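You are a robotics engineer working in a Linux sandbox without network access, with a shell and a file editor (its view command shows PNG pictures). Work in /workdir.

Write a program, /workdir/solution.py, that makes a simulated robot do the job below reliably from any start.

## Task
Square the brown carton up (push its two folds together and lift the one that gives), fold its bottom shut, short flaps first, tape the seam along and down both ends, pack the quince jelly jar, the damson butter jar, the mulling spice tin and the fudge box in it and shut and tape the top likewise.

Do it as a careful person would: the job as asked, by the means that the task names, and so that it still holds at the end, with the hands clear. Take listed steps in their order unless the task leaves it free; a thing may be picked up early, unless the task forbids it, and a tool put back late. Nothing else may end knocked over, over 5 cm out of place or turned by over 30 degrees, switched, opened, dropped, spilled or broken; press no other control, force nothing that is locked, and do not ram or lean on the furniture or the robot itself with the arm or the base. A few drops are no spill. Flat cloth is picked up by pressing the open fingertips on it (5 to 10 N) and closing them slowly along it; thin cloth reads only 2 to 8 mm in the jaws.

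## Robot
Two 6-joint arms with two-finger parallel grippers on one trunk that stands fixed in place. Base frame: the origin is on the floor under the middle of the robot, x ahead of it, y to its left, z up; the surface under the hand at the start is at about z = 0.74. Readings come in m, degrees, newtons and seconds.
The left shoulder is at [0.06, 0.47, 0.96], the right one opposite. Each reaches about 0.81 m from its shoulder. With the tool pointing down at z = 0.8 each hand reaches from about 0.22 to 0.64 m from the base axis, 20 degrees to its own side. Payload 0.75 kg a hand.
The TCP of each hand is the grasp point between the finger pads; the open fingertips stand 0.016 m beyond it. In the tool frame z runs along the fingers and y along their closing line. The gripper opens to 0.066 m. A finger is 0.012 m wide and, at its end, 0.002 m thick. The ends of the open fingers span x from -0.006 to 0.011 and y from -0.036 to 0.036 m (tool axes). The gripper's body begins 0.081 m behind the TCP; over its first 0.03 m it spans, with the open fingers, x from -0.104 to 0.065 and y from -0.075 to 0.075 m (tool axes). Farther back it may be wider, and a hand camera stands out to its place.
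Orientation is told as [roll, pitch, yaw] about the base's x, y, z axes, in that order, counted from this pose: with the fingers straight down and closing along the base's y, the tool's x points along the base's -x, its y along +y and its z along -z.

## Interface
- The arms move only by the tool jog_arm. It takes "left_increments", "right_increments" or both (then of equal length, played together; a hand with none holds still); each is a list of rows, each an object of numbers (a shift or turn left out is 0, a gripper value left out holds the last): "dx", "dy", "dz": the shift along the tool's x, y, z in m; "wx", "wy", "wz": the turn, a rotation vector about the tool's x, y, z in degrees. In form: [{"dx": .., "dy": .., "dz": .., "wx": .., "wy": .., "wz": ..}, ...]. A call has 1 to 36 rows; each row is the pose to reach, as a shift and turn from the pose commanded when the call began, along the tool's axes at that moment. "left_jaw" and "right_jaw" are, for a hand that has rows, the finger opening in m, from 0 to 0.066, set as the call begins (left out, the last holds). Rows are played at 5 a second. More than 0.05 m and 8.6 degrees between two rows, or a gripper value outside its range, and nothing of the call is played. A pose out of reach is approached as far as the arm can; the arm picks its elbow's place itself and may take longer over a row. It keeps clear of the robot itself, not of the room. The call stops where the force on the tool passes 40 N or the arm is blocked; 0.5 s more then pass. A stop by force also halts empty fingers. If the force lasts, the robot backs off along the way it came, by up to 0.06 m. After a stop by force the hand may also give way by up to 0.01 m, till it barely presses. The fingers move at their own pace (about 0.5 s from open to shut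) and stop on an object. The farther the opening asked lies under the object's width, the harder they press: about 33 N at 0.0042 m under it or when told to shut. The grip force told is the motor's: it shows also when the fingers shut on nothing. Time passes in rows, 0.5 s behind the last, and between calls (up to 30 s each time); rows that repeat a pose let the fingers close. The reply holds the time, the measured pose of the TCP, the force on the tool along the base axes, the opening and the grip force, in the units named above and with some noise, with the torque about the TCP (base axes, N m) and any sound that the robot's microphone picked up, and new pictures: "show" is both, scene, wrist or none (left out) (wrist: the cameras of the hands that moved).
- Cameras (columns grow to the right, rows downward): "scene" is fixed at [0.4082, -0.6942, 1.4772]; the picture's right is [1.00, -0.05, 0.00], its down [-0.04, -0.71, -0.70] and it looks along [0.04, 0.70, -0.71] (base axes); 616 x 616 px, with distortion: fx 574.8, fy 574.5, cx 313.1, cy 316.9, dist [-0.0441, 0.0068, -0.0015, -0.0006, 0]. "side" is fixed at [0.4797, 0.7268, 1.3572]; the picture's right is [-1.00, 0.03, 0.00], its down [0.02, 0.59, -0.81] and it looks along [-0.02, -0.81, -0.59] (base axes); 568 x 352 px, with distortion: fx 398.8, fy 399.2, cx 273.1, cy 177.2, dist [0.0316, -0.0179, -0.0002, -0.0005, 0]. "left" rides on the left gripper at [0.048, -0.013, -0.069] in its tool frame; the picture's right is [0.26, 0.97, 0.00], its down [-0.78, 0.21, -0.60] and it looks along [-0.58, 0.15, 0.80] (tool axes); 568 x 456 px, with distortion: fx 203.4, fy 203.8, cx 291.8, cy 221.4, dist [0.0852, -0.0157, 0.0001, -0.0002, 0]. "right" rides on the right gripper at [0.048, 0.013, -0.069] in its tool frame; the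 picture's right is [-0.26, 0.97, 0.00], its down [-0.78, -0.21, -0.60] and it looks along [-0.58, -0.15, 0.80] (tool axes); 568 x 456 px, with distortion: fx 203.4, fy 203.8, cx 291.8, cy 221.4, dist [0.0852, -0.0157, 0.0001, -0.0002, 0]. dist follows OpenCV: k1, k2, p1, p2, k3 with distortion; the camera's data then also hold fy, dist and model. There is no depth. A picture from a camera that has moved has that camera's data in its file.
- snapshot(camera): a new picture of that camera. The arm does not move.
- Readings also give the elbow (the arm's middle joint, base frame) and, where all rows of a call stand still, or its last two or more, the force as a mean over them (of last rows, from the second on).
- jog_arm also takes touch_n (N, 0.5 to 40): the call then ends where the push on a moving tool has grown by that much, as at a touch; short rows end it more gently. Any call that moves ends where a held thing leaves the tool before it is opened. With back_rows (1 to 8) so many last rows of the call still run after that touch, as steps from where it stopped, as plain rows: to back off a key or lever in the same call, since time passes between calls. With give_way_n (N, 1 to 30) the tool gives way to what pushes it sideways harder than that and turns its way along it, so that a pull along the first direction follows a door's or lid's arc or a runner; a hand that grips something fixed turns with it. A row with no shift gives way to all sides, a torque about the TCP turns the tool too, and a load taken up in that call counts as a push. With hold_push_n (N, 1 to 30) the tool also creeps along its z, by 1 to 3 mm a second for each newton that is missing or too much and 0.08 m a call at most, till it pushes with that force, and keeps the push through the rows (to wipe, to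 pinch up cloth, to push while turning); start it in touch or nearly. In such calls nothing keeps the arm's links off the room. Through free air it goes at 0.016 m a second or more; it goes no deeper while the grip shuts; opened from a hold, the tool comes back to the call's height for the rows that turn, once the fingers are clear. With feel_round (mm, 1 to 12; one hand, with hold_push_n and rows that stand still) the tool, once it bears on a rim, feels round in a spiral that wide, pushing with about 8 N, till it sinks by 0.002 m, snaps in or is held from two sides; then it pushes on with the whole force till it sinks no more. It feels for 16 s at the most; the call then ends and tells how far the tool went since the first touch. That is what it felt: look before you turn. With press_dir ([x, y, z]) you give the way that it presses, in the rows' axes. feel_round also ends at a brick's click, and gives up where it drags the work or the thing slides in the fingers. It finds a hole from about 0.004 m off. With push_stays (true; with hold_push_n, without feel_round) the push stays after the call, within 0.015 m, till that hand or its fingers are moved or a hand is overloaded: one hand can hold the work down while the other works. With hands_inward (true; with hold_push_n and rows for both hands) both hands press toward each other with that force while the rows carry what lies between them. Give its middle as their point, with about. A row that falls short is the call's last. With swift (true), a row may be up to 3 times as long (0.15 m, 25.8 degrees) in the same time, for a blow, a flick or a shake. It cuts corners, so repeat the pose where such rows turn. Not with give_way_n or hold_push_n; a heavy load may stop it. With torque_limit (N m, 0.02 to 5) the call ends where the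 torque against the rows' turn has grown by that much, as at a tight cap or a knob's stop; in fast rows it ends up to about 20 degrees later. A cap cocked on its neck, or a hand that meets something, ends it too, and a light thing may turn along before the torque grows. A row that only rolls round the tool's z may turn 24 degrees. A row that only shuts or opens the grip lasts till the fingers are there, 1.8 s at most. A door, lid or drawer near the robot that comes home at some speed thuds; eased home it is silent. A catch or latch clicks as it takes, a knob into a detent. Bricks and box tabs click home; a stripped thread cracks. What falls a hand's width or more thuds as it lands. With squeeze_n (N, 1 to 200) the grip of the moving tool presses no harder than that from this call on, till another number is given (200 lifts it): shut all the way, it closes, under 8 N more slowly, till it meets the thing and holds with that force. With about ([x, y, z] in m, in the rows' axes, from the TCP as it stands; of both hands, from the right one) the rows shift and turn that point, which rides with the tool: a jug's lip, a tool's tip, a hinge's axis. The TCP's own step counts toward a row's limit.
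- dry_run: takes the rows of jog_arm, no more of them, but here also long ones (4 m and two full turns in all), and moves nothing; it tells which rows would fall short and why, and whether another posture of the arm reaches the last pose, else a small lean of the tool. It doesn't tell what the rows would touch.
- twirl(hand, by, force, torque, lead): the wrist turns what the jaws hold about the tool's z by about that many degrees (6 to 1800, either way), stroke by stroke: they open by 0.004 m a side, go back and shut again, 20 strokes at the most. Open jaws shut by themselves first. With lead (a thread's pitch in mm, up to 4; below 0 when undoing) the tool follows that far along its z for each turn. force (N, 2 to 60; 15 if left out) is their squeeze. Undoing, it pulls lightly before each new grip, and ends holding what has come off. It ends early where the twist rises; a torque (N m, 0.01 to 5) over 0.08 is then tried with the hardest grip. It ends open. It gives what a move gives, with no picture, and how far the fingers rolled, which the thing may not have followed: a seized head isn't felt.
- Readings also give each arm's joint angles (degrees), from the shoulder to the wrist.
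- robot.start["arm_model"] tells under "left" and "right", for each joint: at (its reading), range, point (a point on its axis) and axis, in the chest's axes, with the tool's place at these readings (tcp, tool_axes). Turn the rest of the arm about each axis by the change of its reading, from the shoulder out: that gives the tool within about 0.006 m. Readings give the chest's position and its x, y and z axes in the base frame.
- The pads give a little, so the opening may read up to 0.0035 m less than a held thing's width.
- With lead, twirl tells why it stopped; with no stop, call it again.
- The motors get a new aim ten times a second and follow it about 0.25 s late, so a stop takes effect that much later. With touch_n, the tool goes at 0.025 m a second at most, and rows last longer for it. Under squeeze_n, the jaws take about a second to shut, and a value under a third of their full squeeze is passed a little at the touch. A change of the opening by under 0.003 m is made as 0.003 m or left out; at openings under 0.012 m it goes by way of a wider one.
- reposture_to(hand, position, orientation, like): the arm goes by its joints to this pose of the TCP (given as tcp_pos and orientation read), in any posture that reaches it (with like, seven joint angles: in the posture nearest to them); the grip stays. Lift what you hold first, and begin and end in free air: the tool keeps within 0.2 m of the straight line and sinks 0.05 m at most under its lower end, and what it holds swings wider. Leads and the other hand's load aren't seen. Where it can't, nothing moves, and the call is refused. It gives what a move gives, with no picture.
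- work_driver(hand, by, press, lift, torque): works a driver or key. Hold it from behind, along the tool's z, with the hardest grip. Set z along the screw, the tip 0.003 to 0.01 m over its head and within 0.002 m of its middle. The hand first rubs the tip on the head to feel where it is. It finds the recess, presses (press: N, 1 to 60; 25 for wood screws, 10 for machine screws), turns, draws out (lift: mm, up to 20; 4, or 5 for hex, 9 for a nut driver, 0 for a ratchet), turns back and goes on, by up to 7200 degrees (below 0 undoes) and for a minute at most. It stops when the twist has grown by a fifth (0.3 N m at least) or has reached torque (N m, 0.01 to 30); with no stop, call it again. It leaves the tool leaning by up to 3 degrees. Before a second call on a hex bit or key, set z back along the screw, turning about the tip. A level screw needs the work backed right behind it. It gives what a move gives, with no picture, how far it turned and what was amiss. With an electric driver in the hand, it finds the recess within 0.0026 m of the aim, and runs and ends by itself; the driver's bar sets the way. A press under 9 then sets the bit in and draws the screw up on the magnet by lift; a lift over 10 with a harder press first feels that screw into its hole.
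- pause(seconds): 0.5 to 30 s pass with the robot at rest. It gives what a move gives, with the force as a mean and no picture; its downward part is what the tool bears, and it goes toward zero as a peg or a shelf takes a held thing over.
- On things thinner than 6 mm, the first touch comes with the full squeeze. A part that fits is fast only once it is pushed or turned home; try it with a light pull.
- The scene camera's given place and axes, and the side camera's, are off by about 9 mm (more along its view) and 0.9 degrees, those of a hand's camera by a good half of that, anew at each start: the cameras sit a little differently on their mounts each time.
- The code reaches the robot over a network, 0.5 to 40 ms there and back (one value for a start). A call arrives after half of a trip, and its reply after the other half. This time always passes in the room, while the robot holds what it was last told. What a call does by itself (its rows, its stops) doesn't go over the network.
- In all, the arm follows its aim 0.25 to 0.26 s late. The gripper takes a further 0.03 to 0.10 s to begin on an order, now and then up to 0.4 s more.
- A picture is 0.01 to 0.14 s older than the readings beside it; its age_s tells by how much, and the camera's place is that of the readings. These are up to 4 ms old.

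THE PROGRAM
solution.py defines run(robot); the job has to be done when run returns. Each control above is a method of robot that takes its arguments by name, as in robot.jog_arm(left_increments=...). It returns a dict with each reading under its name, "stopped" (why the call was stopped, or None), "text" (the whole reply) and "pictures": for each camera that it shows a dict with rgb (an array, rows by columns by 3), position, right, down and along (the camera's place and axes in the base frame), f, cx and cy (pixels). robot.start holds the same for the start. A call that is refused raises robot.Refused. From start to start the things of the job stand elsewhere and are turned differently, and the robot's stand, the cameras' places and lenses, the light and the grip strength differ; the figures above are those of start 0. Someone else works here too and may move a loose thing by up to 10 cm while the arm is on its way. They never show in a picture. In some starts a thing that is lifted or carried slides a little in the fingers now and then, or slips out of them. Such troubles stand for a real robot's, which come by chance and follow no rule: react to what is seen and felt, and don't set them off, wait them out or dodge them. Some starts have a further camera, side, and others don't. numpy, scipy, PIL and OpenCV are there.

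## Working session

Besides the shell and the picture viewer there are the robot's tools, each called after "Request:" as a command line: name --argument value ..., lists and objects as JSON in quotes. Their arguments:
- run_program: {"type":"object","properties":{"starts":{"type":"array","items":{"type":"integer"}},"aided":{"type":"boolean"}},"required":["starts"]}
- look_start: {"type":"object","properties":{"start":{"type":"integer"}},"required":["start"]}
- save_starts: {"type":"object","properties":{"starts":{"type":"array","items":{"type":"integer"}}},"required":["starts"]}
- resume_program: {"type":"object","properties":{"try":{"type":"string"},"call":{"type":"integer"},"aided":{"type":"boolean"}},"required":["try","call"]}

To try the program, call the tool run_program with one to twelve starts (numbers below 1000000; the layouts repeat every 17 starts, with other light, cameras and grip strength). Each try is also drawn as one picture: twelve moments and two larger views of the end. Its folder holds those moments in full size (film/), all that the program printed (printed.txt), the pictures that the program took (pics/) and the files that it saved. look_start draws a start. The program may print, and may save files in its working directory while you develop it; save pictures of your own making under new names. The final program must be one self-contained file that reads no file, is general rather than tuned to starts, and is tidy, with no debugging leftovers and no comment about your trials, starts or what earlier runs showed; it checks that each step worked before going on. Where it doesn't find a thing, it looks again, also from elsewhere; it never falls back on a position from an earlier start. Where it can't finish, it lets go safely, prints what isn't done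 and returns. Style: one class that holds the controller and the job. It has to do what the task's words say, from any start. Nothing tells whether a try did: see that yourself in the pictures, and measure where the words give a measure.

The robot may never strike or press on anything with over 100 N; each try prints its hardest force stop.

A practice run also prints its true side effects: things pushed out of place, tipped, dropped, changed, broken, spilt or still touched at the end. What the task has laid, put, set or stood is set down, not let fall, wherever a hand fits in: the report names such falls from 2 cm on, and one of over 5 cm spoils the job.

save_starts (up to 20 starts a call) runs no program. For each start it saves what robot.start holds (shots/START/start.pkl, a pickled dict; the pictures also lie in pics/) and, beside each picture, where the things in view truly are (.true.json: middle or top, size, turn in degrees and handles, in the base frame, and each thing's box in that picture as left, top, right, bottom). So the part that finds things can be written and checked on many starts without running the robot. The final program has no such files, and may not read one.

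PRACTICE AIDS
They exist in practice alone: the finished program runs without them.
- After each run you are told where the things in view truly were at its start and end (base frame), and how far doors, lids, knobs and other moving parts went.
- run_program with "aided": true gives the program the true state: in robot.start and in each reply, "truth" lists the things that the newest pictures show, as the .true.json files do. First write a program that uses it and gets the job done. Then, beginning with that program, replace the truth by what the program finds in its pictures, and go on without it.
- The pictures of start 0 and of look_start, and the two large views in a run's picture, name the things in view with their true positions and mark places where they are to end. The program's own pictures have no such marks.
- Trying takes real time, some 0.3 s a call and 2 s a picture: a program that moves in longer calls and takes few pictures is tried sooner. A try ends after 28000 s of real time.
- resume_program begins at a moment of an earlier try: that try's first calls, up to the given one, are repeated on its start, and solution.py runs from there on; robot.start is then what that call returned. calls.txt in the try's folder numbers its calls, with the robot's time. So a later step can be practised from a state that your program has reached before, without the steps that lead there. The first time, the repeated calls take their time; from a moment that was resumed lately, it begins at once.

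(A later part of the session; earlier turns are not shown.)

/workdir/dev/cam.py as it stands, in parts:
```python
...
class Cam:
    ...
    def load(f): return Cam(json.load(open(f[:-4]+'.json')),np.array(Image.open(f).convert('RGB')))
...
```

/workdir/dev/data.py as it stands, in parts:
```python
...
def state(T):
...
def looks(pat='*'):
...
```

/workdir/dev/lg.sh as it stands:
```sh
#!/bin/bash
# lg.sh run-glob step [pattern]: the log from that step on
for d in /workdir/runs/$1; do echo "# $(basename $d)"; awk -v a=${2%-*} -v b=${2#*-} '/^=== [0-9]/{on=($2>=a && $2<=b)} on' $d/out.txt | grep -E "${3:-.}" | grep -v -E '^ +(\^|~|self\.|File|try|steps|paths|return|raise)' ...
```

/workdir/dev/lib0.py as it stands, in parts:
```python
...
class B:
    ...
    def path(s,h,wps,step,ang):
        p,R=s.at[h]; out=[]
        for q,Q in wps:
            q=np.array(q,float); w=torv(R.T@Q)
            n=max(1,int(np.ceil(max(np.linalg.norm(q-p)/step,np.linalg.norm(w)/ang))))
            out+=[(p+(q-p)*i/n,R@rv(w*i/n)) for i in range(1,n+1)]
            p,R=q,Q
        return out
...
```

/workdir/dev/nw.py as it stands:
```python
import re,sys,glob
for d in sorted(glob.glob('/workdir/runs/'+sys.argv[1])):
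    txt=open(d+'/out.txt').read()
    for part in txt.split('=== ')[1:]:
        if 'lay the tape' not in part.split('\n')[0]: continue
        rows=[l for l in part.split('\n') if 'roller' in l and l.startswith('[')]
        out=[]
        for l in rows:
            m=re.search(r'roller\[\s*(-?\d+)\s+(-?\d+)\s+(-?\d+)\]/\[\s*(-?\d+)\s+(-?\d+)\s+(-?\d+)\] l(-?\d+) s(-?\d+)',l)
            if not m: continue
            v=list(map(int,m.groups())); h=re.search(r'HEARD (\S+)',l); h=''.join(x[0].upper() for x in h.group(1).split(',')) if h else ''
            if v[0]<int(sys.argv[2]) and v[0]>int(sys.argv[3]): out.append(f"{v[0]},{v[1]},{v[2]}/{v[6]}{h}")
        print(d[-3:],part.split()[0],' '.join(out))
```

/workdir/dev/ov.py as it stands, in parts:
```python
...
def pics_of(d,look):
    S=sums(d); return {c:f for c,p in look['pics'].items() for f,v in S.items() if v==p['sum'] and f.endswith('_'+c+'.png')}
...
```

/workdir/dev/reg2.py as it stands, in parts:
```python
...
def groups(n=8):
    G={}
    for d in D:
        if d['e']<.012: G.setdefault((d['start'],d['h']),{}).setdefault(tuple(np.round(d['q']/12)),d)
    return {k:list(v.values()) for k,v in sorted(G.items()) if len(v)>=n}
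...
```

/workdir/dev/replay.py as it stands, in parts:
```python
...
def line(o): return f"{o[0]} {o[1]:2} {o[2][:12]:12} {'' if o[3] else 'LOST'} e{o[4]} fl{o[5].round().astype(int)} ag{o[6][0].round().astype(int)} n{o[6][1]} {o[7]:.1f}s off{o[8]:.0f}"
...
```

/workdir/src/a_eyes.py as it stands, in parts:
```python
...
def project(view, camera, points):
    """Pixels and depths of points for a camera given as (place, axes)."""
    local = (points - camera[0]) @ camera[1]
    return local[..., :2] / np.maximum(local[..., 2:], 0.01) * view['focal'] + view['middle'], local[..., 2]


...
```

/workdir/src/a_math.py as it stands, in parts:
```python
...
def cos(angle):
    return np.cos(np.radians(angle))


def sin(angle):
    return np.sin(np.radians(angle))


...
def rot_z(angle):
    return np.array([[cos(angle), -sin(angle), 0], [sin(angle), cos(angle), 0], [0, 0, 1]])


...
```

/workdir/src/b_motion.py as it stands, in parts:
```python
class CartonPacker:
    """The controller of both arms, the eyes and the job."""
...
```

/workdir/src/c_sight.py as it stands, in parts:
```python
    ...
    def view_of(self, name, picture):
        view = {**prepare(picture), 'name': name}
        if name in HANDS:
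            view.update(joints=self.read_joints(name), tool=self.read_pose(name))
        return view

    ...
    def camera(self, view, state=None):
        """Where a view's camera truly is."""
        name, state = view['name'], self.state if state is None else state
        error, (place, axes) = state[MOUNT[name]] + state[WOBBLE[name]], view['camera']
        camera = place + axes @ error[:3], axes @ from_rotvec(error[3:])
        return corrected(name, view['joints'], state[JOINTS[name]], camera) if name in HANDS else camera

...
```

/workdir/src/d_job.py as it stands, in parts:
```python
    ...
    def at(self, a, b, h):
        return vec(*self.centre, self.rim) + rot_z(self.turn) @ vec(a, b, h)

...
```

View /tmp/m.png

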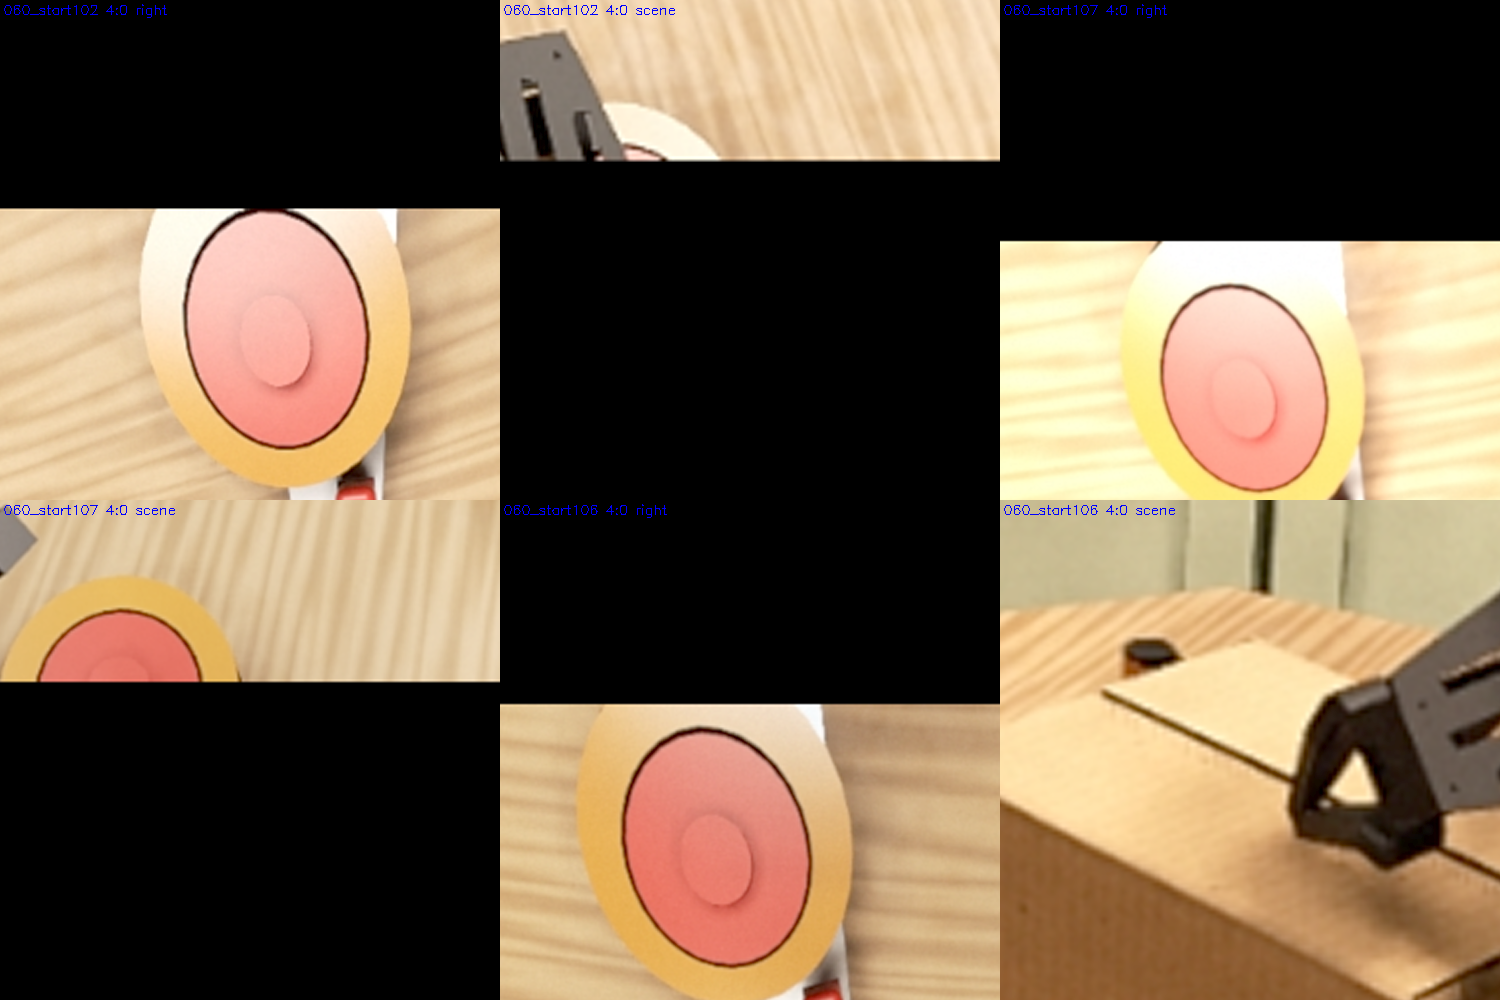

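```bash
cd /workdir/dev; python3 - <<'E'
import pickle,numpy as np,cv2
from ov import pics_of
from PIL import Image
tiles=[]
for run,st,k,c in (('060_start106',0,-1,'right'),('060_start106',18,-1,'scene'),('060_start104',0,-1,'right'),('060_start106',5,-1,'scene'),('060_start107',0,-1,'right'),('060_start104',5,-1,'scene')):
    d='/workdir/runs/'+run; L=pickle.load(open(d+'/looks.pkl','rb')); l=[l for l in L if l['step']==st][k]; P=pics_of(d,l)
    me=pickle.loads([l for l in L if l['step']==1][0]['me']); p=l['pics'][c]; im=np.array(Image.open(P[c]).convert('RGB'))
    y=np.radians(me['gun'][1]); X=me['gun'][0]+.09*np.array([np.cos(y),np.sin(y),0])
    if st==5: m=pickle.loads(l['me']); A=np.radians(m['turn']); X=np.r_[m['centre'],m['rim']]+[-.02*np.cos(A)+.17*np.sin(A),-.02*np.sin(A)-.17*np.cos(A),.12]
    X=X-p['position']; z=X@p['along']; u=p['cx']+p['f']*(X@p['right'])/z; v=p['cy']+p['f']*(X@p['down'])/z; r=.11*p['f']/z
    S=500; M=np.array([[S/2/r,0,S/2-u*S/2/r],[0,S/2/r,S/2-v*S/2/r]]); tiles.append(np.uint8(255*(cv2.warpAffine(im,M,(S,S),flags=cv2.INTER_CUBIC)/255.)**.8))
Image.fromarray(np.vstack([np.hstack(tiles[:3]),np.hstack(tiles[3:])])).save('/tmp/m.png')
E
```

```text
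(no output)
```

View /tmp/m.png

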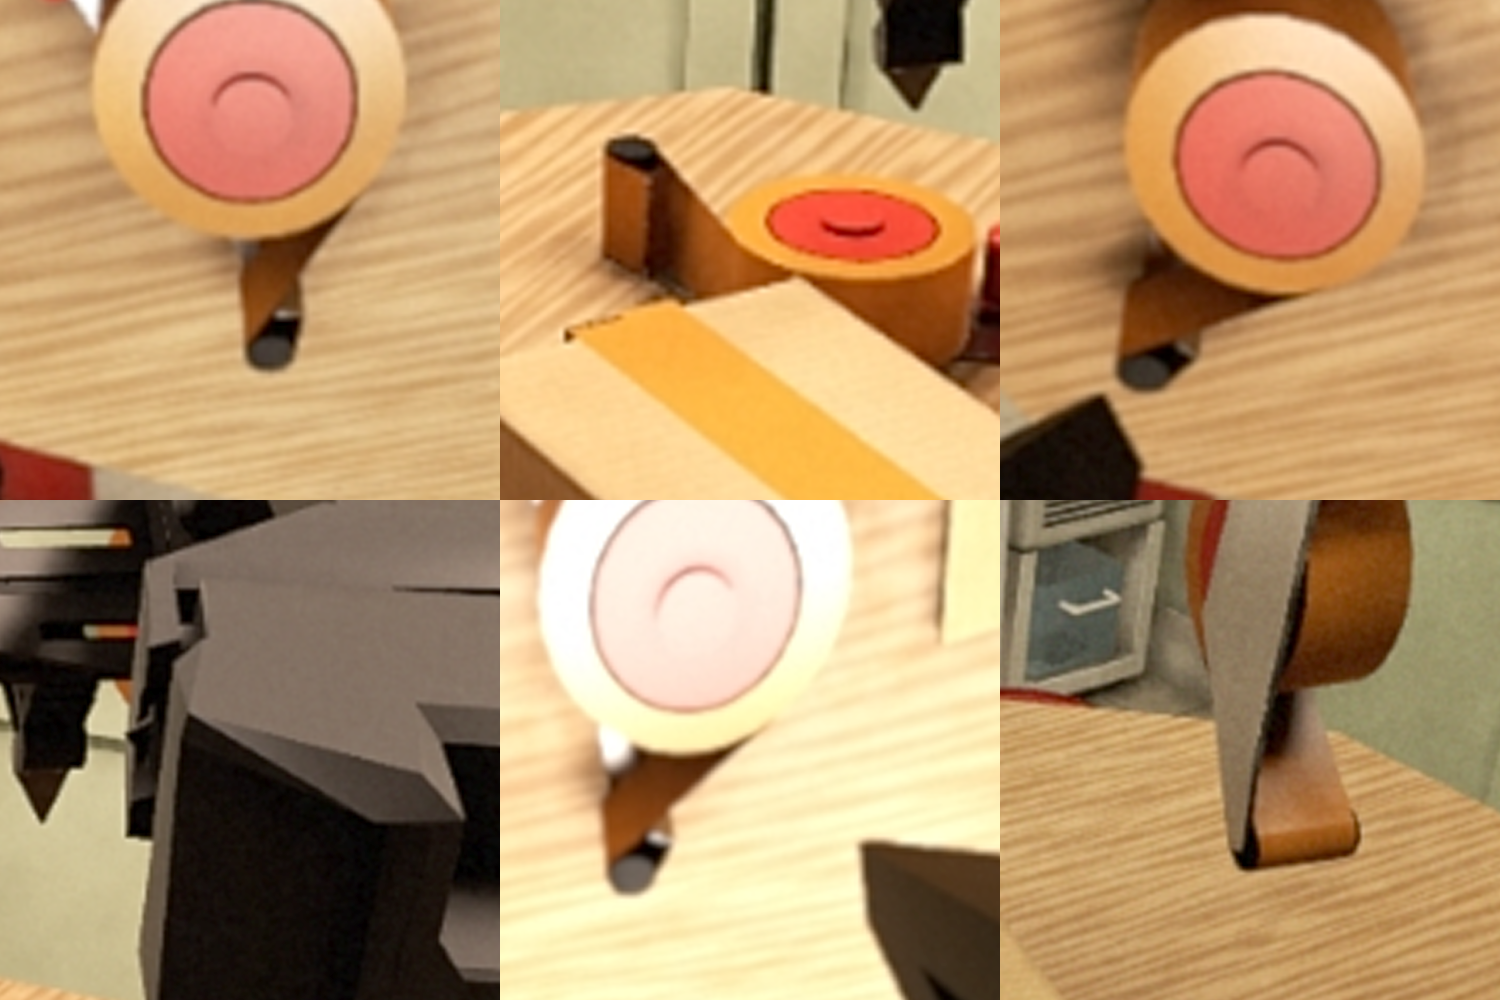

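```bash
cd /workdir/dev; python3 - <<'E'
import pickle,numpy as np,cv2
from ov import pics_of
from PIL import Image
L=pickle.load(open('/workdir/runs/060_start102/log.pkl','rb'))
print(L[158]['L']['text'])
print([k for k in L[158]['L']])
print([t for t in L[-1]['L']['truth'] if 'tape' in t['name'] or 'leaf' in t['name']])
im=Image.open('/workdir/start0/pics/000_scene.png'); 
d='/workdir/runs/060_start102'; K=pickle.load(open(d+'/looks.pkl','rb')); P=pics_of(d,K[20])
a=np.array(Image.open(P['scene']).convert('RGB'))[200:480,350:600]; b=np.array(Image.open(P['left']).convert('RGB'))[30:240,310:568][::-1,::-1]
Image.fromarray(np.hstack([cv2.resize(a,(750,840),interpolation=cv2.INTER_CUBIC),cv2.resize(b,(1032,840),interpolation=cv2.INTER_CUBIC)])).save('/tmp/m.png')
E
```

```text
time: 220.5
left_tcp_pos: [0.3956, -0.1244, 0.9331]
left_orientation: [-4.7, -52.7, -15.7]
left_wrist_force: [0.3, 0.3, 21.6]
left_ft_torque: [0.41, -0.3, -0.02]
left_grip_width: 0.0655
left_grasp_force: 0.0
left_joint angles: [70.7, 51.4, 0.0, 47.5, -49.4, 52.6, 73.8]
left_elbow: [0.15, 0.2139, 1.1001]
right_tcp_pos: [0.4649, -0.1342, 1.1336]
right_orientation: [-17.2, -42.4, 82.7]
right_wrist_force: [13.8, 5.9, 9.4]
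right_ft_torque: [-0.25, 0.23, 0.14]
right_grip_width: 0.0216
right_grasp_force: 28.6
right_joint angles: [33.2, 6.9, 0.0, 78.6, 21.5, 54.2, -49.0]
right_elbow: [0.1399, -0.4181, 1.2511]
right joints allow a turn about the tool's z of: [220.0, -120.0]
chest position: [-0.0003, 0.0001, 0.96]
chest axes: [[1.0, 0.0, 0.0003], [0.0, 1.0, -0.0001], [-0.0003, 0.0001, 1.0]]
heard: rip, rip, rip
['stopped', 'text', 'time', 'left_tcp_pos', 'left_orientation', 'left_wrist_force', 'left_ft_torque', 'left_grip_width', 'left_grasp_force', 'left_joint angles', 'left_elbow', 'right_tcp_pos', 'right_orientation', 'right_wrist_force', 'right_ft_torque', 'right_grip_width', 'right_grasp_force', 'right_joint angles', 'right_elbow', "right joints allow a turn about the tool's z of", 'chest position', 'chest axes', 'heard', 'truth']
[]
```

View /tmp/m.png

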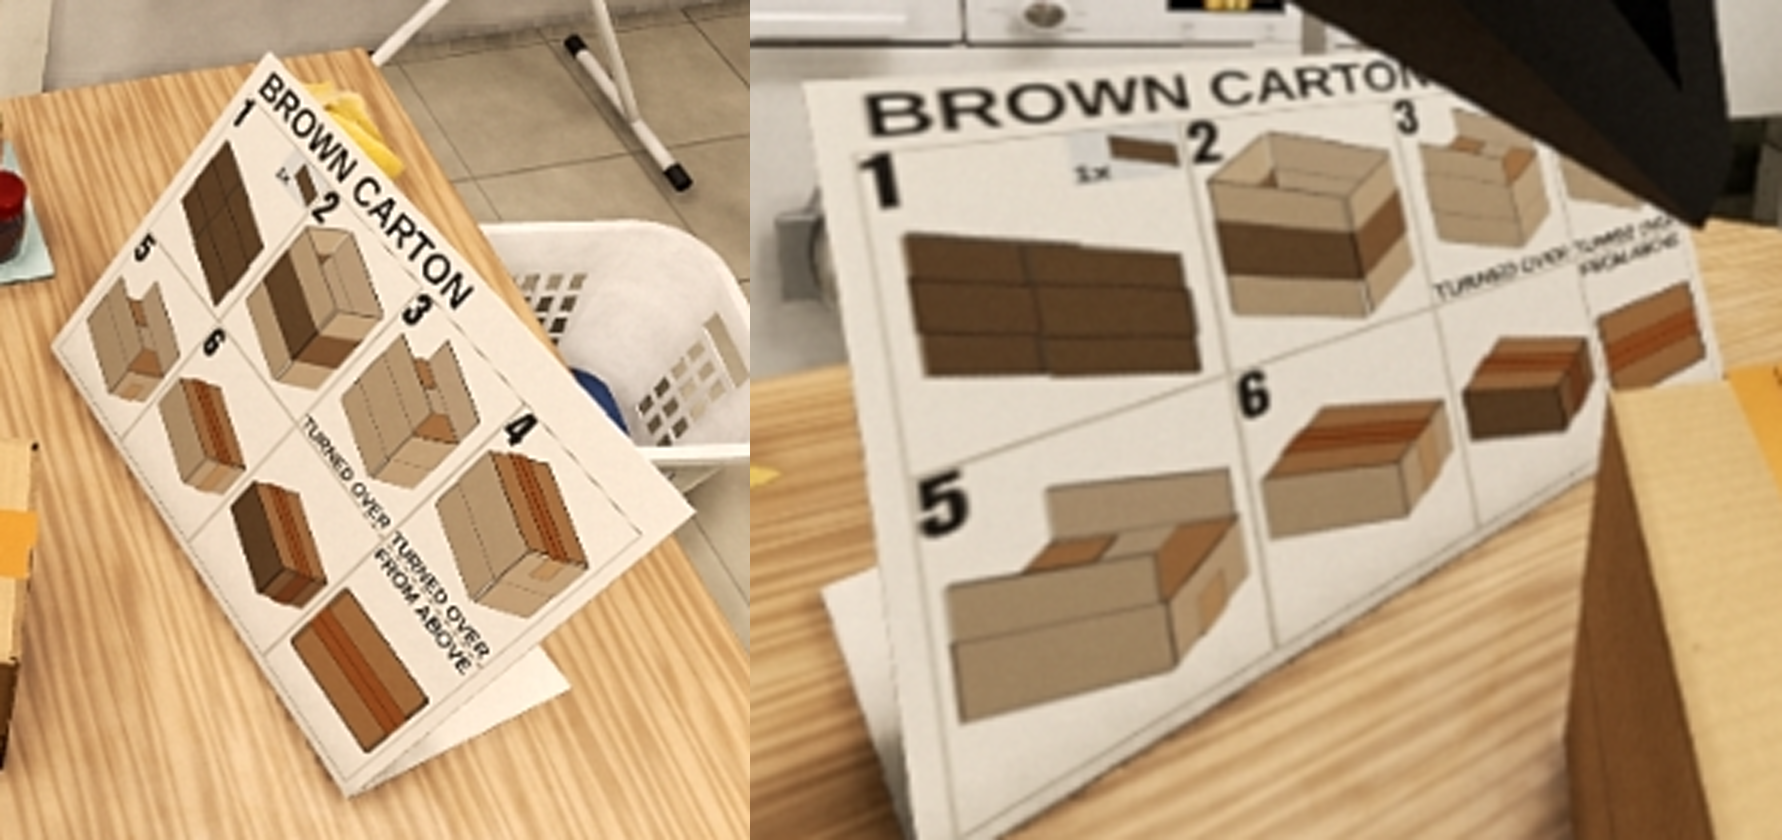

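```bash
cd /workdir/dev; python3 nw.py '060_start*' 300 30; cat > wall.py <<'E'
"wall.py runs key cam : rectified end walls (a=+-0.1135), b -90..90, h +20..-110"
import sys,pickle,glob,numpy as np,cv2
from ov import pics_of
from PIL import Image
sys.path.insert(0,'/workdir'); import solution as S
tiles=[]
for run in sys.argv[1].split(','):
 for d in sorted(glob.glob('/workdir/runs/'+run)):
  L=pickle.load(open(d+'/looks.pkl','rb'))
  for key in sys.argv[2].split(','):
    st,k=key.split(':'); c=[l for l in L if l['step']==int(st) and (k.lstrip('-').isdigit() or l['at'][0]==k)]
    if not c: continue
    for l in ([c[int(k)]] if k.lstrip('-').isdigit() else c):
      P=pics_of(d,l); j=S.CartonPacker.__new__(S.CartonPacker); j.__dict__.update(pickle.loads(l['me'])); j.reading=l['L']
      if 'after' in l: j.state=l['after']; j.centre,j.turn=j.state[:2],j.state[2]
      for c in sys.argv[3].split(','):
        if c not in P: continue
        v=j.view_of(c,{**l['pics'][c],'rgb':np.array(Image.open(P[c]).convert('RGB'))}); cam=j.camera(v)
        loc=(cam[0]-j.at(0,0,0))@S.rot_z(j.turn); s=np.sign(loc[0])
        if abs(loc[0])<.17: continue
        b,h=np.meshgrid(np.arange(-90,90,.6),np.arange(20,-110,-.6)); pts=j.at(0,0,0)+np.stack([0*b+s*113.5,s*b,h],-1)/1000@S.rot_z(j.turn).T
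        u=np.float32(S.project(v,cam,pts)[0]); o=cv2.remap(np.array(Image.open(P[c]).convert('RGB')),u[...,0],u[...,1],cv2.INTER_CUBIC); o=np.uint8(255*(o/255.)**.6)
        for hh in (0,25,50,75): cv2.line(o,(0,int((20+hh)/.6)),(14,int((20+hh)/.6)),(0,0,255),2)
        cv2.putText(o,f"{d.split('/')[-1]} {key} {c} {'far' if s>0 else 'near'}",(3,14),0,.42,(0,0,255),1); tiles.append(o)
n=min(5,len(tiles))
while len(tiles)%n: tiles.append(np.zeros_like(tiles[0]))
Image.fromarray(np.vstack([np.hstack(tiles[i:i+n]) for i in range(0,len(tiles),n)])).save('/tmp/m.png')
E
python3 wall.py '060_start*' 7:0,8:0,18:-1 scene
```

```text
102 5 145,-3,-47/14 134,-7,-49/21 57,1,17/12RRR 58,1,17/12 56,1,17/12R 54,0,16/11
102 16 147,3,-55/14 131,1,-48/19 63,10,12/12RR 63,10,12/12 63,10,12/12 61,10,12/12R
103 5 147,1,-52/14 132,-6,-47/20 63,-3,15/13RR 63,-3,15/13 64,-3,15/13 62,-4,15/13
103 16 145,-7,-57/14 131,-8,-51/20 66,0,12/13RR 66,0,12/13 64,0,12/13 65,0,12/13
104 5 145,7,-50/14 136,0,-49/22 63,12,15/14RRR 63,12,15/13 60,12,15/13 62,12,15/13
104 16 142,2,-55/14 132,2,-50/21 60,10,11/11RRR 61,10,11/12 59,12,12/11 57,12,12/11
105 5 145,12,-55/14 136,7,-51/21 75,2,14/16R 75,2,14/16 74,2,14/16 74,2,14/16
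105 16 139,1,-58/12 136,-1,-52/22 69,7,12/14RRR 69,7,12/14 68,6,12/14 67,5,12/14
106 5 143,8,-52/15 130,5,-47/21 58,1,15/13RRR 58,1,15/13 57,1,15/13 56,1,15/13
106 16 143,1,-53/14 128,3,-51/20 60,17,12/13RR 60,17,12/13 62,17,12/14 60,16,12/13
107 5 141,2,-53/14 131,0,-48/22 54,-4,14/12RR 56,-4,14/13 53,-5,14/12 53,-5,14/12
107 16 137,1,-54/14 126,-1,-49/21 51,0,12/11RRR 51,0,12/11 52,-1,11/11 52,-1,11/11
109 5 144,1,-47/14 136,-7,-46/21 66,4,16/13RRR 66,4,16/13 63,4,16/13 62,3,16/13
109 16 144,-5,-57/14 133,-7,-50/20 63,5,12/12RR 63,5,12/12 63,5,12/12 62,5,12/12R
111 5 145,7,-51/15 132,1,-48/20 63,11,15/13RR 64,11,15/13 62,11,15/13 62,11,15/13
111 16 148,10,-49/15 127,8,-45/19 63,14,12/13RR 63,14,12/13 63,14,12/13 62,14,12/13
113 5 143,7,-55/14 136,-1,-45/21 65,2,16/13RRR 65,2,16/13 62,2,16/13 60,2,16/12
113 16 143,5,-57/14 133,3,-50/20 59,8,11/11RRR 59,8,11/11 59,8,11/11 58,7,11/11
115 5 145,4,-54/14 134,-4,-50/20 59,-1,15/11RRR 59,-1,15/11 59,-1,15/11 58,-1,15/11
115 16 145,4,-57/14 130,3,-51/20 61,8,12/12RR 61,8,12/12 59,7,12/11 60,7,12/12R
117 5 147,2,-54/14 136,-1,-50/21 63,10,15/13RRR 62,10,15/13 62,10,15/13 61,10,15/13
117 16 143,-3,-55/14 133,-3,-50/21 60,1,11/11RRR 60,1,11/11 59,0,11/11 59,0,11/11
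118 5 144,-2,-53/15 131,-4,-47/20 60,1,15/12RR 61,1,15/13 61,1,15/13 58,0,15/12
118 16 141,-1,-54/14 130,-3,-48/21R 59,6,12/12RR 59,6,12/12 60,6,12/13 58,5,12/12R
```

View /tmp/m.png

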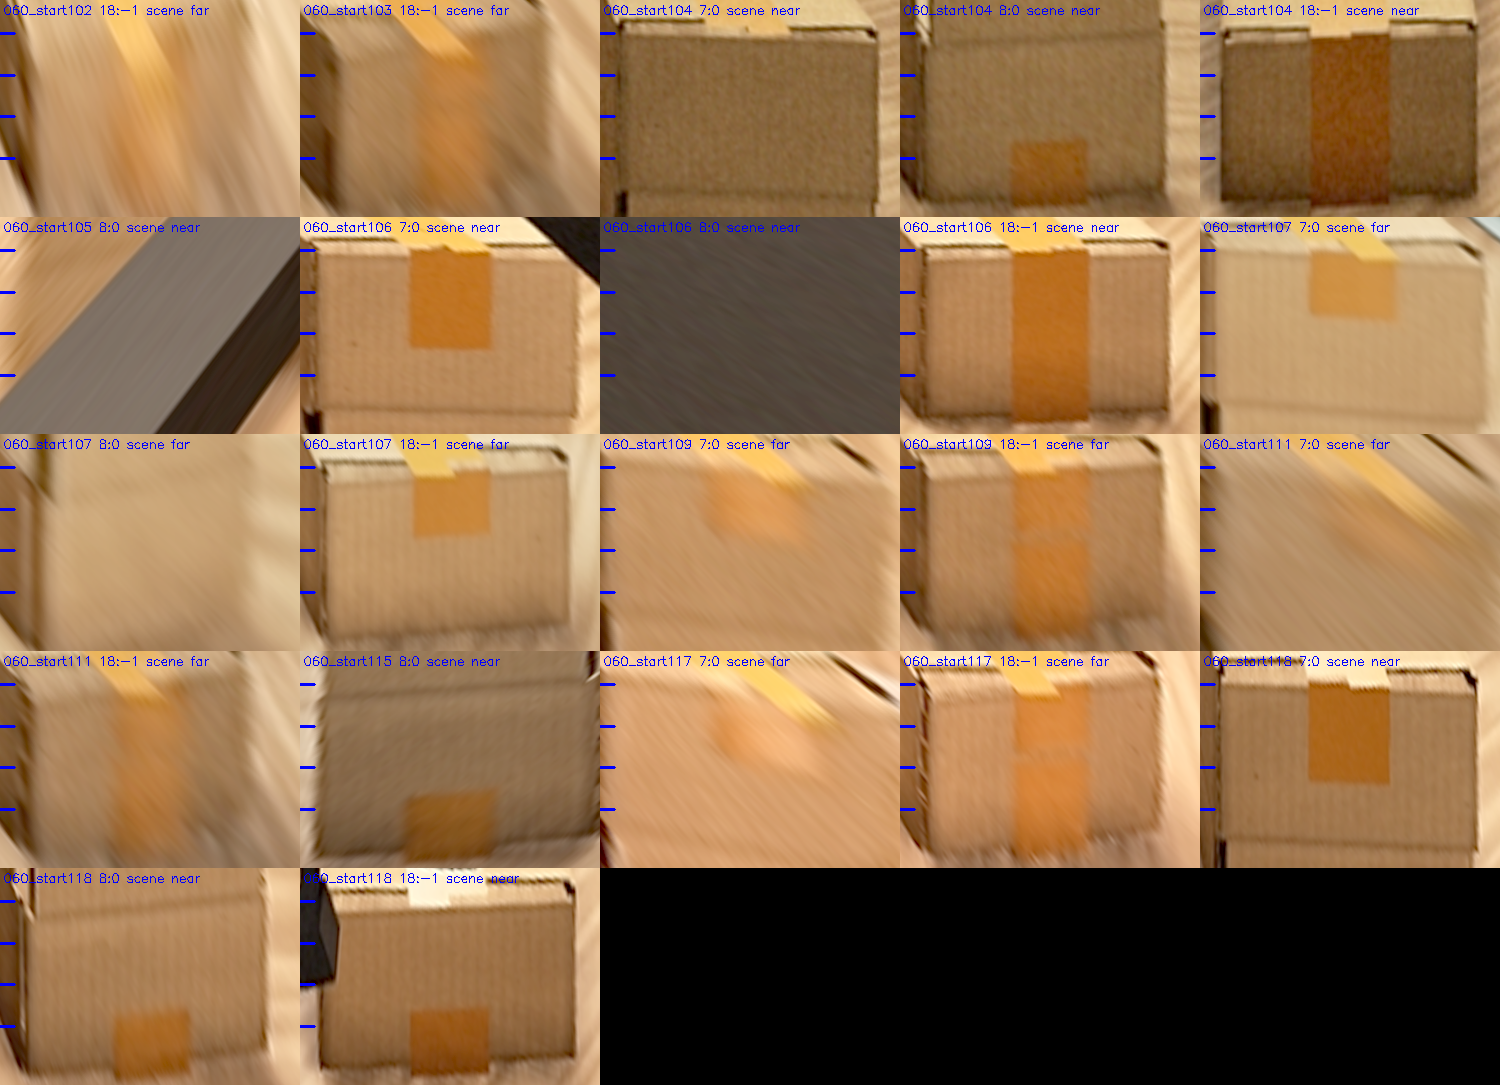

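```bash
cd /workdir/dev; cat > nl.py <<'E'
import re,sys,glob
for d in sorted(glob.glob('/workdir/runs/'+sys.argv[1])):
    txt=open(d+'/out.txt').read()
    for part in txt.split('=== ')[1:]:
        if 'lay the tape' not in part.split('\n')[0]: continue
        rows=[l for l in part.split('\n') if ':1317' in l or ':1318' in l or ':1320' in l]
        out=[]; R=any('rip' in l for l in rows)
        for l in rows:
            e=re.search(r'\|r e=\[\s*(-?\d+)\s+(-?\d+)\s+(-?\d+)\] F=\[\s*(-?\d+)\s+(-?\d+)\s+(-?\d+)',l).groups()
            m=re.search(r'roller\[\s*(-?\d+)\s+(-?\d+)\s+(-?\d+)\]/\[\s*(-?\d+)\s+(-?\d+)\s+(-?\d+)\] l(-?\d+) s(-?\d+)',l).groups()
            out.append(f"{e[0]:>3},{e[1]:>2}|{m[3]:>2},{m[4]:>2} s{m[7]:>2}")
        print('GOOD' if R else 'bad ',d[-3:],part.split()[0].rjust(2),'  '.join(out))
E
python3 nl.py '060_start*' | sort
```

```text
GOOD 102  5   0, 2| 0,10 s-2   -4, 2| 9, 5 s 0   -6, 2|13, 5 s 1   -6, 3|14, 6 s 1   -6, 3|13, 5 s 1   -3, 0|16, 6 s 0    2, 0|12, 2 s 0
GOOD 103  5  -1, 2|-2,11 s-3   -4, 3| 6, 7 s-1   -7, 3|11, 5 s 1   -8, 4|12, 5 s 1   -8, 4|11, 5 s 1   -3, 1|16, 9 s-1    2, 0|11, 3 s-1
GOOD 103 16   2, 1| 2,12 s-3   -2, 2|11, 8 s-1   -4, 3|16,10 s 0   -4, 3|15, 8 s 1   -3, 3|17, 9 s 1    1, 3|22,13 s-1    0,-1|24,20 s-4
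GOOD 104 16  -1, 1|-2, 5 s-1   -4, 2| 8, 2 s 0   -8, 4| 9, 1 s 2   -9, 5| 8, 2 s 2  -10, 5| 8, 1 s 2   -4, 2|14, 2 s 1    0, 0|16, 2 s 0
GOOD 106  5  -1, 2| 0, 8 s-3   -5, 1|14, 5 s-2   -9, 3|13, 4 s 0   -9, 3|13, 3 s 1   -9, 5|13, 3 s 1   -4, 3|17, 4 s 0    0,-1|19, 6 s-2
GOOD 106 16  -1, 1| 2, 6 s-2   -5, 3|10, 4 s-1   -8, 4|13, 5 s 0   -9, 5|12, 2 s 1   -9, 6|12, 3 s 1   -4, 4|16, 3 s 0    0, 0|19, 4 s-1
GOOD 109  5  -1, 0|-3, 9 s-2   -5, 2| 5, 7 s-1   -7, 3|11, 6 s 1   -7, 3|10, 6 s 1   -8, 3|11, 6 s 1   -3, 2|14, 7 s 0    2,-1| 8, 1 s 0
GOOD 111  5  -1, 1|-5,-4 s 1   -5, 2|10,-5 s 2   -8, 2|11,-3 s 3   -8, 3|10,-2 s 3   -8, 4|11,-2 s 3   -4, 2|13,-1 s 2    1,-1|11,-3 s 1
GOOD 111 16   0, 1| 2,-2 s 1   -4, 3|10,-3 s 1   -7, 6|11,-1 s 1   -8, 7|10,-1 s 2   -8, 8|11, 0 s 2   -4, 5|15,-3 s 2    3, 0|11,-1 s 0
GOOD 113  5  -1, 1|-4, 9 s-2   -5, 2| 6, 7 s-1   -5, 3|12, 5 s 2   -5, 3|14, 5 s 2   -6, 3|14, 5 s 2   -2,-1|16, 8 s 0    0,-1|10, 2 s 0
GOOD 115  5  -1,-1|-3,12 s-3   -5, 1| 8,11 s-2   -6, 1|16, 6 s 3   -6, 1|16, 6 s 4   -6, 2|16, 6 s 4   -4, 1|19,13 s 0    1,-2|20,18 s-3
GOOD 117  5   0, 1|-1, 0 s 1   -3, 2| 8,-2 s 2   -6, 2|12, 0 s 3   -6, 3|12, 0 s 3   -7, 3|11, 1 s 3   -3, 2|16, 0 s 2    1, 0|16,-3 s 2
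GOOD 118  5  -2, 0|-1,11 s-3   -5, 2|11,10 s-1   -7, 2|14, 6 s 1   -8, 2|13, 7 s 1   -8, 3|12, 7 s 1   -4, 1|16, 8 s 0    1,-1|15, 3 s 0
bad  102 16   2, 1|-1, 9 s-2   -2, 2| 9, 9 s-1   -4, 3|15,10 s 1   -4, 2|16,10 s 2   -4, 3|16,10 s 2    0, 1|19,15 s-1    0, 1|16, 9 s-1
bad  104  5   0, 1|-4,11 s-3   -3, 1| 8, 7 s-1   -7, 3|11, 5 s 2   -7, 4|12, 4 s 3   -8, 4|11, 4 s 3   -4, 1|15, 8 s 0    1, 0|15, 2 s 0
bad  105  5   1, 1| 5,14 s-4   -1, 1|13,10 s-2   -3, 2|15, 9 s 0   -2, 2|19, 9 s 0   -2, 2|18, 8 s 1    0, 3|22,13 s-2    1, 1|29,19 s-4
bad  105 16   0, 1|11, 5 s-1   -1, 3|14, 4 s 0   -2, 2|17, 3 s 1   -2, 2|18, 4 s 1   -2, 3|18, 4 s 1    1, 0|24, 6 s 0    1, 2|30, 8 s-1
bad  107  5   1,-1|10,17 s-4   -2, 1|17,15 s-2   -3, 0|25,13 s 1   -3, 2|23,12 s 2   -3, 1|24,12 s 2    0, 1|29,17 s-1    0,-2|33,25 s-4
bad  107 16   0, 0| 6,13 s-2   -5, 2|14,10 s 0   -5, 3|21,10 s 3   -4, 2|23,12 s 3   -5, 2|23,12 s 3    0, 1|27,17 s 0    0,-1|22,10 s 0
bad  109 16   1, 0| 0,10 s-3   -3, 1| 8, 6 s-1   -4, 2|14, 7 s 1   -4, 4|14, 7 s 2   -5, 4|14, 6 s 2   -1, 2|18,12 s-1    1,-1|11, 1 s 0
bad  113 16   0, 0|-1, 9 s-3   -5, 2| 7, 7 s-1   -4, 3|15, 5 s 2   -4, 3|15, 6 s 2   -4, 3|16, 7 s 2    0, 1|20,11 s-1   -1, 0|13, 6 s-1
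bad  115 16   0, 0| 3,10 s-2   -3, 1|11,10 s-1   -4, 3|18, 7 s 3   -4, 3|17, 8 s 3   -4, 3|18, 8 s 3   -1, 1|23,13 s 0   -1,-1|23,20 s-3
bad  117 16  -1,-1| 0, 9 s-2   -3, 1|11, 9 s-1   -4, 2|17, 7 s 2   -4, 3|17, 7 s 3   -4, 3|18, 7 s 3    0, 1|22,12 s 0    1, 0|21,17 s-3
bad  118 16  -1, 0| 0, 8 s-2   -4, 2| 9, 8 s-1   -5, 3|15, 8 s 2   -5, 3|18, 8 s 2   -5, 4|17, 8 s 2   -1, 1|21,13 s-1    0, 0|20,13 s-2
```

```bash
cd /workdir; grep -l snap runs/*/out.txt | wc -l; for f in $(grep -l 'HEARD.*snap' runs/0[0-5]*/out.txt); do echo "# $f"; grep -B2 -E "HEARD.*snap" $f | grep -E "roller|HEARD" | sed -E 's/ t=[0-9.]+.*\|r / /; s/ F=\[[^]]*\] w=[0-9]+//; s/\[ +/[/g; s/  +/ /g' | cut -c1-150; done | tail -120
```

```text
26
# runs/045_start16/out.txt
[159] lay_tape:618 e=[1 0 26] HEARD rip roller[-49 -18 17] l49 s-9
[160] lay_tape:619 e=[-1 -1 5] HEARD rip roller[-122 -29 7] l47 s-11
[161] tape_seam:596 e=[1 1 -6] HEARD snap roller[-41 -195 88] l9 s-6
# runs/047_start16/out.txt
[154] lay_tape:637 t=170.9 S(426,-122,866) A-20 t90 sk1 F90 L90 N90 R90 |l e=[0 0 1] roller[66 0 15] l16 s1
[155] lay_tape:638 t=172.5 S(426,-122,866) A-20 t90 sk1 F90 L90 N90 R90 |l e=[6 -6 32] roller[67 0 15] l16 s1
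[156] lay_tape:639 e=[0 -1 -4] HEARD rip,rip,snap roller[-117 2 13] l46 s1
# runs/051_start16/out.txt
[160] lay_tape:649 e=[-1 0 1] roller[-134 7 -14] l58 s2
[161] lay_tape:650 e=[-4 1 -1] roller[-125 6 -36] l55 s2
[162] lay_tape:651 e=[-3 2 2] HEARD snap roller[-124 8 -80] l54 s2
# runs/052_start16/out.txt
[172] lay_tape:658 e=[-5 4 5] roller[-138 -2 -60] l30 s-1
[173] lay_tape:659 e=[1 0 -1] roller[-170 -7 -44] l30 s-2
[174] lay_tape:660 e=[0 1 -1] HEARD snap roller[-38 -182 76] l9 s-3
# runs/053_start16/out.txt
[166] lay_tape:655 e=[-6 2 2] roller[-132 7 -52] l54 s8
[167] lay_tape:656 e=[-7 2 2] roller[-132 7 -70] l54 s8
[168] lay_tape:657 e=[-4 0 0] HEARD snap roller[-133 -7 -64] l41 s3
# runs/057_start0/out.txt
[161] lay_tape:650 e=[4 -5 25] roller[-103 -2 15] l17 s0
[162] lay_tape:650 e=[0 -6 19] roller[-120 -9 8] l16 s-1
[163] lay_tape:653 e=[-11 6 2] HEARD snap,rip,snap,rip,snap,rip,snap,rip roller[-121 5 -91] l57 s7
[165] lay_tape:656 e=[-8 4 5] roller[-140 -6 -76] l33 s1
[166] lay_tape:657 e=[1 -1 1] roller[-164 -7 -52] l31 s0
[167] lay_tape:658 e=[0 -2 0] HEARD snap roller[-37 -179 72] l10 s-2
# runs/057_start1/out.txt
[176] lay_tape:656 e=[0 0 1] roller[-127 -2 -58] l38 s-2
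[177] lay_tape:657 e=[2 -2 1] roller[-173 -3 -39] l31 s-2
[178] lay_tape:658 e=[0 1 -1] HEARD snap roller[-30 -177 78] l11 s-3
# runs/057_start2/out.txt
[164] lay_tape:656 e=[-5 3 5] roller[-136 2 -70] l33 s2
[165] lay_tape:657 e=[1 0 2] roller[-167 5 -48] l30 s2
[166] lay_tape:658 e=[0 3 -1] HEARD snap roller[-33 -163 73] l11 s1
# runs/057_start7/out.txt
[155] lay_tape:650 e=[0 -1 14] roller[-126 -1 8] l16 s0
[156] lay_tape:653 e=[-5 3 1] HEARD rip,rip roller[-129 21 -72] l58 s8
[157] lay_tape:655 e=[-3 2 2] HEARD snap roller[-130 11 -65] l43 s4
# runs/059_start0/out.txt
[166] lay_tape:662 e=[2 -4 24] roller[-100 -3 15] l19 s0
[167] lay_tape:662 e=[-1 -4 18] roller[-118 -7 8] l16 s-1
[168] lay_tape:665 e=[-9 5 1] HEARD snap,rip,snap,rip,snap,rip roller[-128 2 -96] l55 s7
[170] lay_tape:668 e=[-7 5 6] roller[-151 -15 -74] l30 s-1
[171] lay_tape:669 e=[1 0 0] roller[-164 -10 -50] l31 s-1
[172] lay_tape:670 e=[3 0 -2] HEARD snap roller[-23 -180 74] l13 s-3
# runs/059_start1/out.txt
[156] lay_tape:668 e=[-2 0 1] roller[-128 -1 -59] l38 s-2
[157] lay_tape:669 e=[1 -1 0] roller[-174 -3 -40] l30 s-2
[158] lay_tape:670 e=[1 1 -3] HEARD snap roller[-21 -176 75] l14 s-2
# runs/059_start11/out.txt
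[167] lay_tape:662 e=[0 -3 15] roller[-124 -6 8] l15 s-1
[168] lay_tape:665 e=[-8 4 2] HEARD rip,rip roller[-128 6 -79] l55 s8
[169] lay_tape:667 e=[-4 2 5] HEARD snap roller[-131 -6 -68] l40 s2
```

```bash
cd /workdir; for r in 104 106 111; do W=210 dev/lg.sh "060_start$r" 16 ':13(13|17|18|19)' | sed -E 's/ F[0-9]+ L[0-9]+ N[0-9]+ R[0-9]+//'; done;  W=210 dev/lg.sh "060_start104" 5 ':13(10|13|17|18|19)' | sed -E 's/ F[0-9]+ L[0-9]+ N[0-9]+ R[0-9]+//'; python3 - <<'E'
import pickle
L=pickle.load(open('/workdir/runs/060_start104/log.pkl','rb'))
for l in L:
    if l.get('at',(0,0))[1]==1317:
        print([t for t in l['L']['truth'] if 'tape' in t['name']]); break
E
```

```text
# 060_start104
[443] lay_tape:1313(399,-122,792) A-36 t90 sk-2 |r e=[5 1 20] F=[-1 -11 7] w=22 roller[-96 -3 11]/[-7 9 1] l17 s0
[444] lay_tape:1313(399,-122,792) A-36 t90 sk-2 |r e=[6 1 19] F=[-1 -11 5] w=22 roller[-96 -3 12]/[-12 9 -1] l19 s0
[445] lay_tape:1313(399,-122,792) A-36 t90 sk-2 |r e=[6 1 19] F=[0 -10 6] w=22 roller[-103 -3 12]/[-12 8 -1] l20 s0
[446] lay_tape:1313(399,-122,792) A-36 t90 sk-2 |r e=[1 2 4] F=[0 -4 -2] w=22 roller[-133 -8 -6]/[-2 5 1] l15 s-1
[447] lay_tape:1317(399,-122,792) A-36 t90 sk-2 |r e=[-1 1 0] F=[0 -12 -5] w=22 roller[-121 -11 -12]/[-2 5 2] l30 s-1
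[448] lay_tape:1317(399,-122,792) A-36 t90 sk-2 |r e=[-4 2 0] F=[0 -14 -4] w=23 roller[-121 -8 -21]/[8 2 11] l43 s0
[449] lay_tape:1317(399,-122,792) A-36 t90 sk-2 |r e=[-8 4 2] F=[-1 -13 0] w=23 HEARD rip roller[-122 -5 -34]/[9 1 18] l58 s2
[450] lay_tape:1317(399,-122,792) A-36 t90 sk-2 |r e=[-9 5 3] F=[-2 -8 0] w=23 HEARD rip roller[-122 -5 -50]/[8 2 19] l60 s2
[451] lay_tape:1317(399,-122,792) A-36 t90 sk-2 |r e=[-10 5 3] F=[-4 -4 1] w=23 HEARD snap,rip roller[-122 -5 -69]/[8 1 19] l60 s2
[452] lay_tape:1318(399,-122,792) A-36 t90 sk-2 |r e=[-4 2 2] F=[-4 17 -9] w=23 roller[-122 -7 -70]/[14 2 16] l45 s1
[453] lay_tape:1319(399,-122,792) A-36 t90 sk-2 |r e=[-3 2 4] F=[-2 16 -6] w=23 roller[-132 -6 -70]/[16 1 13] l35 s1
# 060_start106
[412] lay_tape:1313(378,-151,792) A-33 t90 sk-1 L90 N90 R90 |r e=[6 2 21] F=[-2 -10 8] w=22 roller[-99 5 12]/[-3 2 1] l18 s2
[413] lay_tape:1313(378,-151,792) A-33 t90 sk-1 L90 N90 R90 |r e=[6 2 20] F=[-1 -11 7] w=22 roller[-102 3 12]/[-5 5 1] l19 s1
[414] lay_tape:1313(378,-151,792) A-33 t90 sk-1 L90 N90 R90 |r e=[3 3 5] F=[1 -1 0] w=22 roller[-126 -5 -5]/[1 6 1] l15 s-1
[415] lay_tape:1317(378,-151,792) A-33 t90 sk-1 L90 N90 R90 |r e=[-1 1 -2] F=[-1 -14 -9] w=22 roller[-126 -13 -13]/[2 6 2] l30 s-2
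[416] lay_tape:1317(378,-151,792) A-33 t90 sk-1 L90 N90 R90 |r e=[-5 3 0] F=[-1 -14 -5] w=22 roller[-124 -10 -20]/[10 4 9] l44 s-1
[417] lay_tape:1317(378,-151,792) A-33 t90 sk-1 L90 N90 R90 |r e=[-8 4 1] F=[-2 -11 -2] w=23 HEARD rip roller[-126 -8 -35]/[13 5 18] l58 s0
[418] lay_tape:1317(378,-151,792) A-33 t90 sk-1 L90 N90 R90 |r e=[-9 5 4] F=[-2 -8 0] w=23 HEARD rip roller[-127 -5 -51]/[12 2 19] l59 s1
[419] lay_tape:1317(378,-151,792) A-33 t90 sk-1 L90 N90 R90 |r e=[-9 6 4] F=[-5 -1 1] w=23 HEARD snap,rip roller[-126 -5 -69]/[12 3 18] l60 s1
[420] lay_tape:1318(378,-151,792) A-33 t90 sk-1 L90 N90 R90 |r e=[-4 4 3] F=[-6 18 -10] w=23 roller[-126 -6 -69]/[16 3 15] l45 s0
[421] lay_tape:1319(378,-151,792) A-33 t90 sk-1 L90 N90 R90 |r e=[-3 3 4] F=[-3 18 -6] w=23 roller[-133 -9 -68]/[16 6 12] l36 s-1
# 060_start111
[464] lay_tape:1313(390,-136,792) A-32 t90 sk-2 |r e=[7 0 20] F=[-2 -11 4] w=22 roller[-96 7 12]/[-4 -2 0] l17 s3
[465] lay_tape:1313(390,-136,792) A-32 t90 sk-2 |r e=[1 4 11] F=[-2 -3 -3] w=22 roller[-120 5 3]/[-1 -2 0] l14 s2
[466] lay_tape:1317(390,-136,792) A-32 t90 sk-2 |r e=[0 1 3] F=[0 -14 -8] w=22 roller[-124 -1 -8]/[2 -2 1] l29 s1
[467] lay_tape:1317(390,-136,792) A-32 t90 sk-2 |r e=[-4 3 3] F=[-1 -12 -6] w=22 HEARD rip roller[-123 -1 -16]/[10 -3 9] l43 s1
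[468] lay_tape:1317(390,-136,792) A-32 t90 sk-2 |r e=[-7 6 5] F=[-4 -11 -2] w=23 HEARD rip roller[-124 0 -28]/[11 -1 15] l58 s1
[469] lay_tape:1317(390,-136,792) A-32 t90 sk-2 |r e=[-8 7 7] F=[-5 -5 0] w=23 HEARD rip roller[-125 2 -44]/[10 -1 16] l60 s2
[470] lay_tape:1317(390,-136,792) A-32 t90 sk-2 |r e=[-8 8 8] F=[-7 7 2] w=23 HEARD snap,rip roller[-125 3 -62]/[11 0 16] l60 s2
[471] lay_tape:1318(390,-136,792) A-32 t90 sk-2 |r e=[-4 5 6] F=[-6 17 -8] w=23 roller[-125 2 -64]/[15 -3 13] l45 s2
[472] lay_tape:1319(390,-136,792) A-32 t90 sk-2 |r e=[0 3 8] F=[-3 18 -6] w=23 HEARD snap roller[-127 1 -61]/[14 -2 10] l37 s1
# 060_start104
[165] lay_tape:1310(406,-120,866) A-17 t90 sk2 |r e=[3 -4 23] F=[7 8 14] w=22 HEARD rip,rip roller[-83 -10 14]/[-6 10 1] l15 s0
[166] lay_tape:1313(406,-120,866) A-17 t90 sk2 |r e=[3 -4 23] F=[6 8 13] w=22 roller[-95 -10 14]/[-6 10 1] l17 s0
[167] lay_tape:1313(406,-120,866) A-17 t90 sk2 |r e=[3 -4 23] F=[7 8 12] w=22 HEARD rip roller[-101 -10 15]/[-7 11 0] l18 s0
[168] lay_tape:1313(406,-120,866) A-17 t90 sk2 |r e=[-1 -5 16] F=[1 1 0] w=22 roller[-122 -16 7]/[-5 12 1] l15 s-1
[169] lay_tape:1317(406,-120,866) A-17 t90 sk2 |r e=[0 1 -1] F=[1 0 1] w=22 roller[-120 -17 -11]/[-4 11 1] l30 s-3
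[170] lay_tape:1317(406,-120,866) A-17 t90 sk2 |r e=[-3 1 -1] F=[0 1 2] w=23 roller[-120 -12 -21]/[8 7 10] l43 s-1
[171] lay_tape:1317(406,-120,866) A-17 t90 sk2 |r e=[-7 3 0] F=[-4 3 0] w=24 roller[-122 -7 -36]/[11 5 20] l58 s2
[172] lay_tape:1317(406,-120,866) A-17 t90 sk2 |r e=[-7 4 2] F=[-6 3 2] w=24 roller[-123 -4 -54]/[12 4 21] l58 s3
[173] lay_tape:1317(406,-120,866) A-17 t90 sk2 |r e=[-8 4 1] F=[-6 3 2] w=24 roller[-123 -4 -75]/[11 4 22] l58 s3
[174] lay_tape:1318(406,-120,866) A-17 t90 sk2 |r e=[-4 1 0] F=[-4 3 -12] w=24 roller[-122 -14 -72]/[15 8 17] l45 s0
[175] lay_tape:1319(406,-120,866) A-17 t90 sk2 |r e=[-4 3 3] F=[-4 2 -9] w=24 roller[-135 -10 -72]/[19 8 14] l35 s0
[{'name': 'red tape gun', 'centre': [0.258, -0.085, 1.052], 'size': [0.307, 0.125, 0.058], 'yaw': -24.0, 'tilt': 87, 'foot_top_z': [0.887, 1.218], 'handles': [[0.201, -0.062, 1.125]]}]
```

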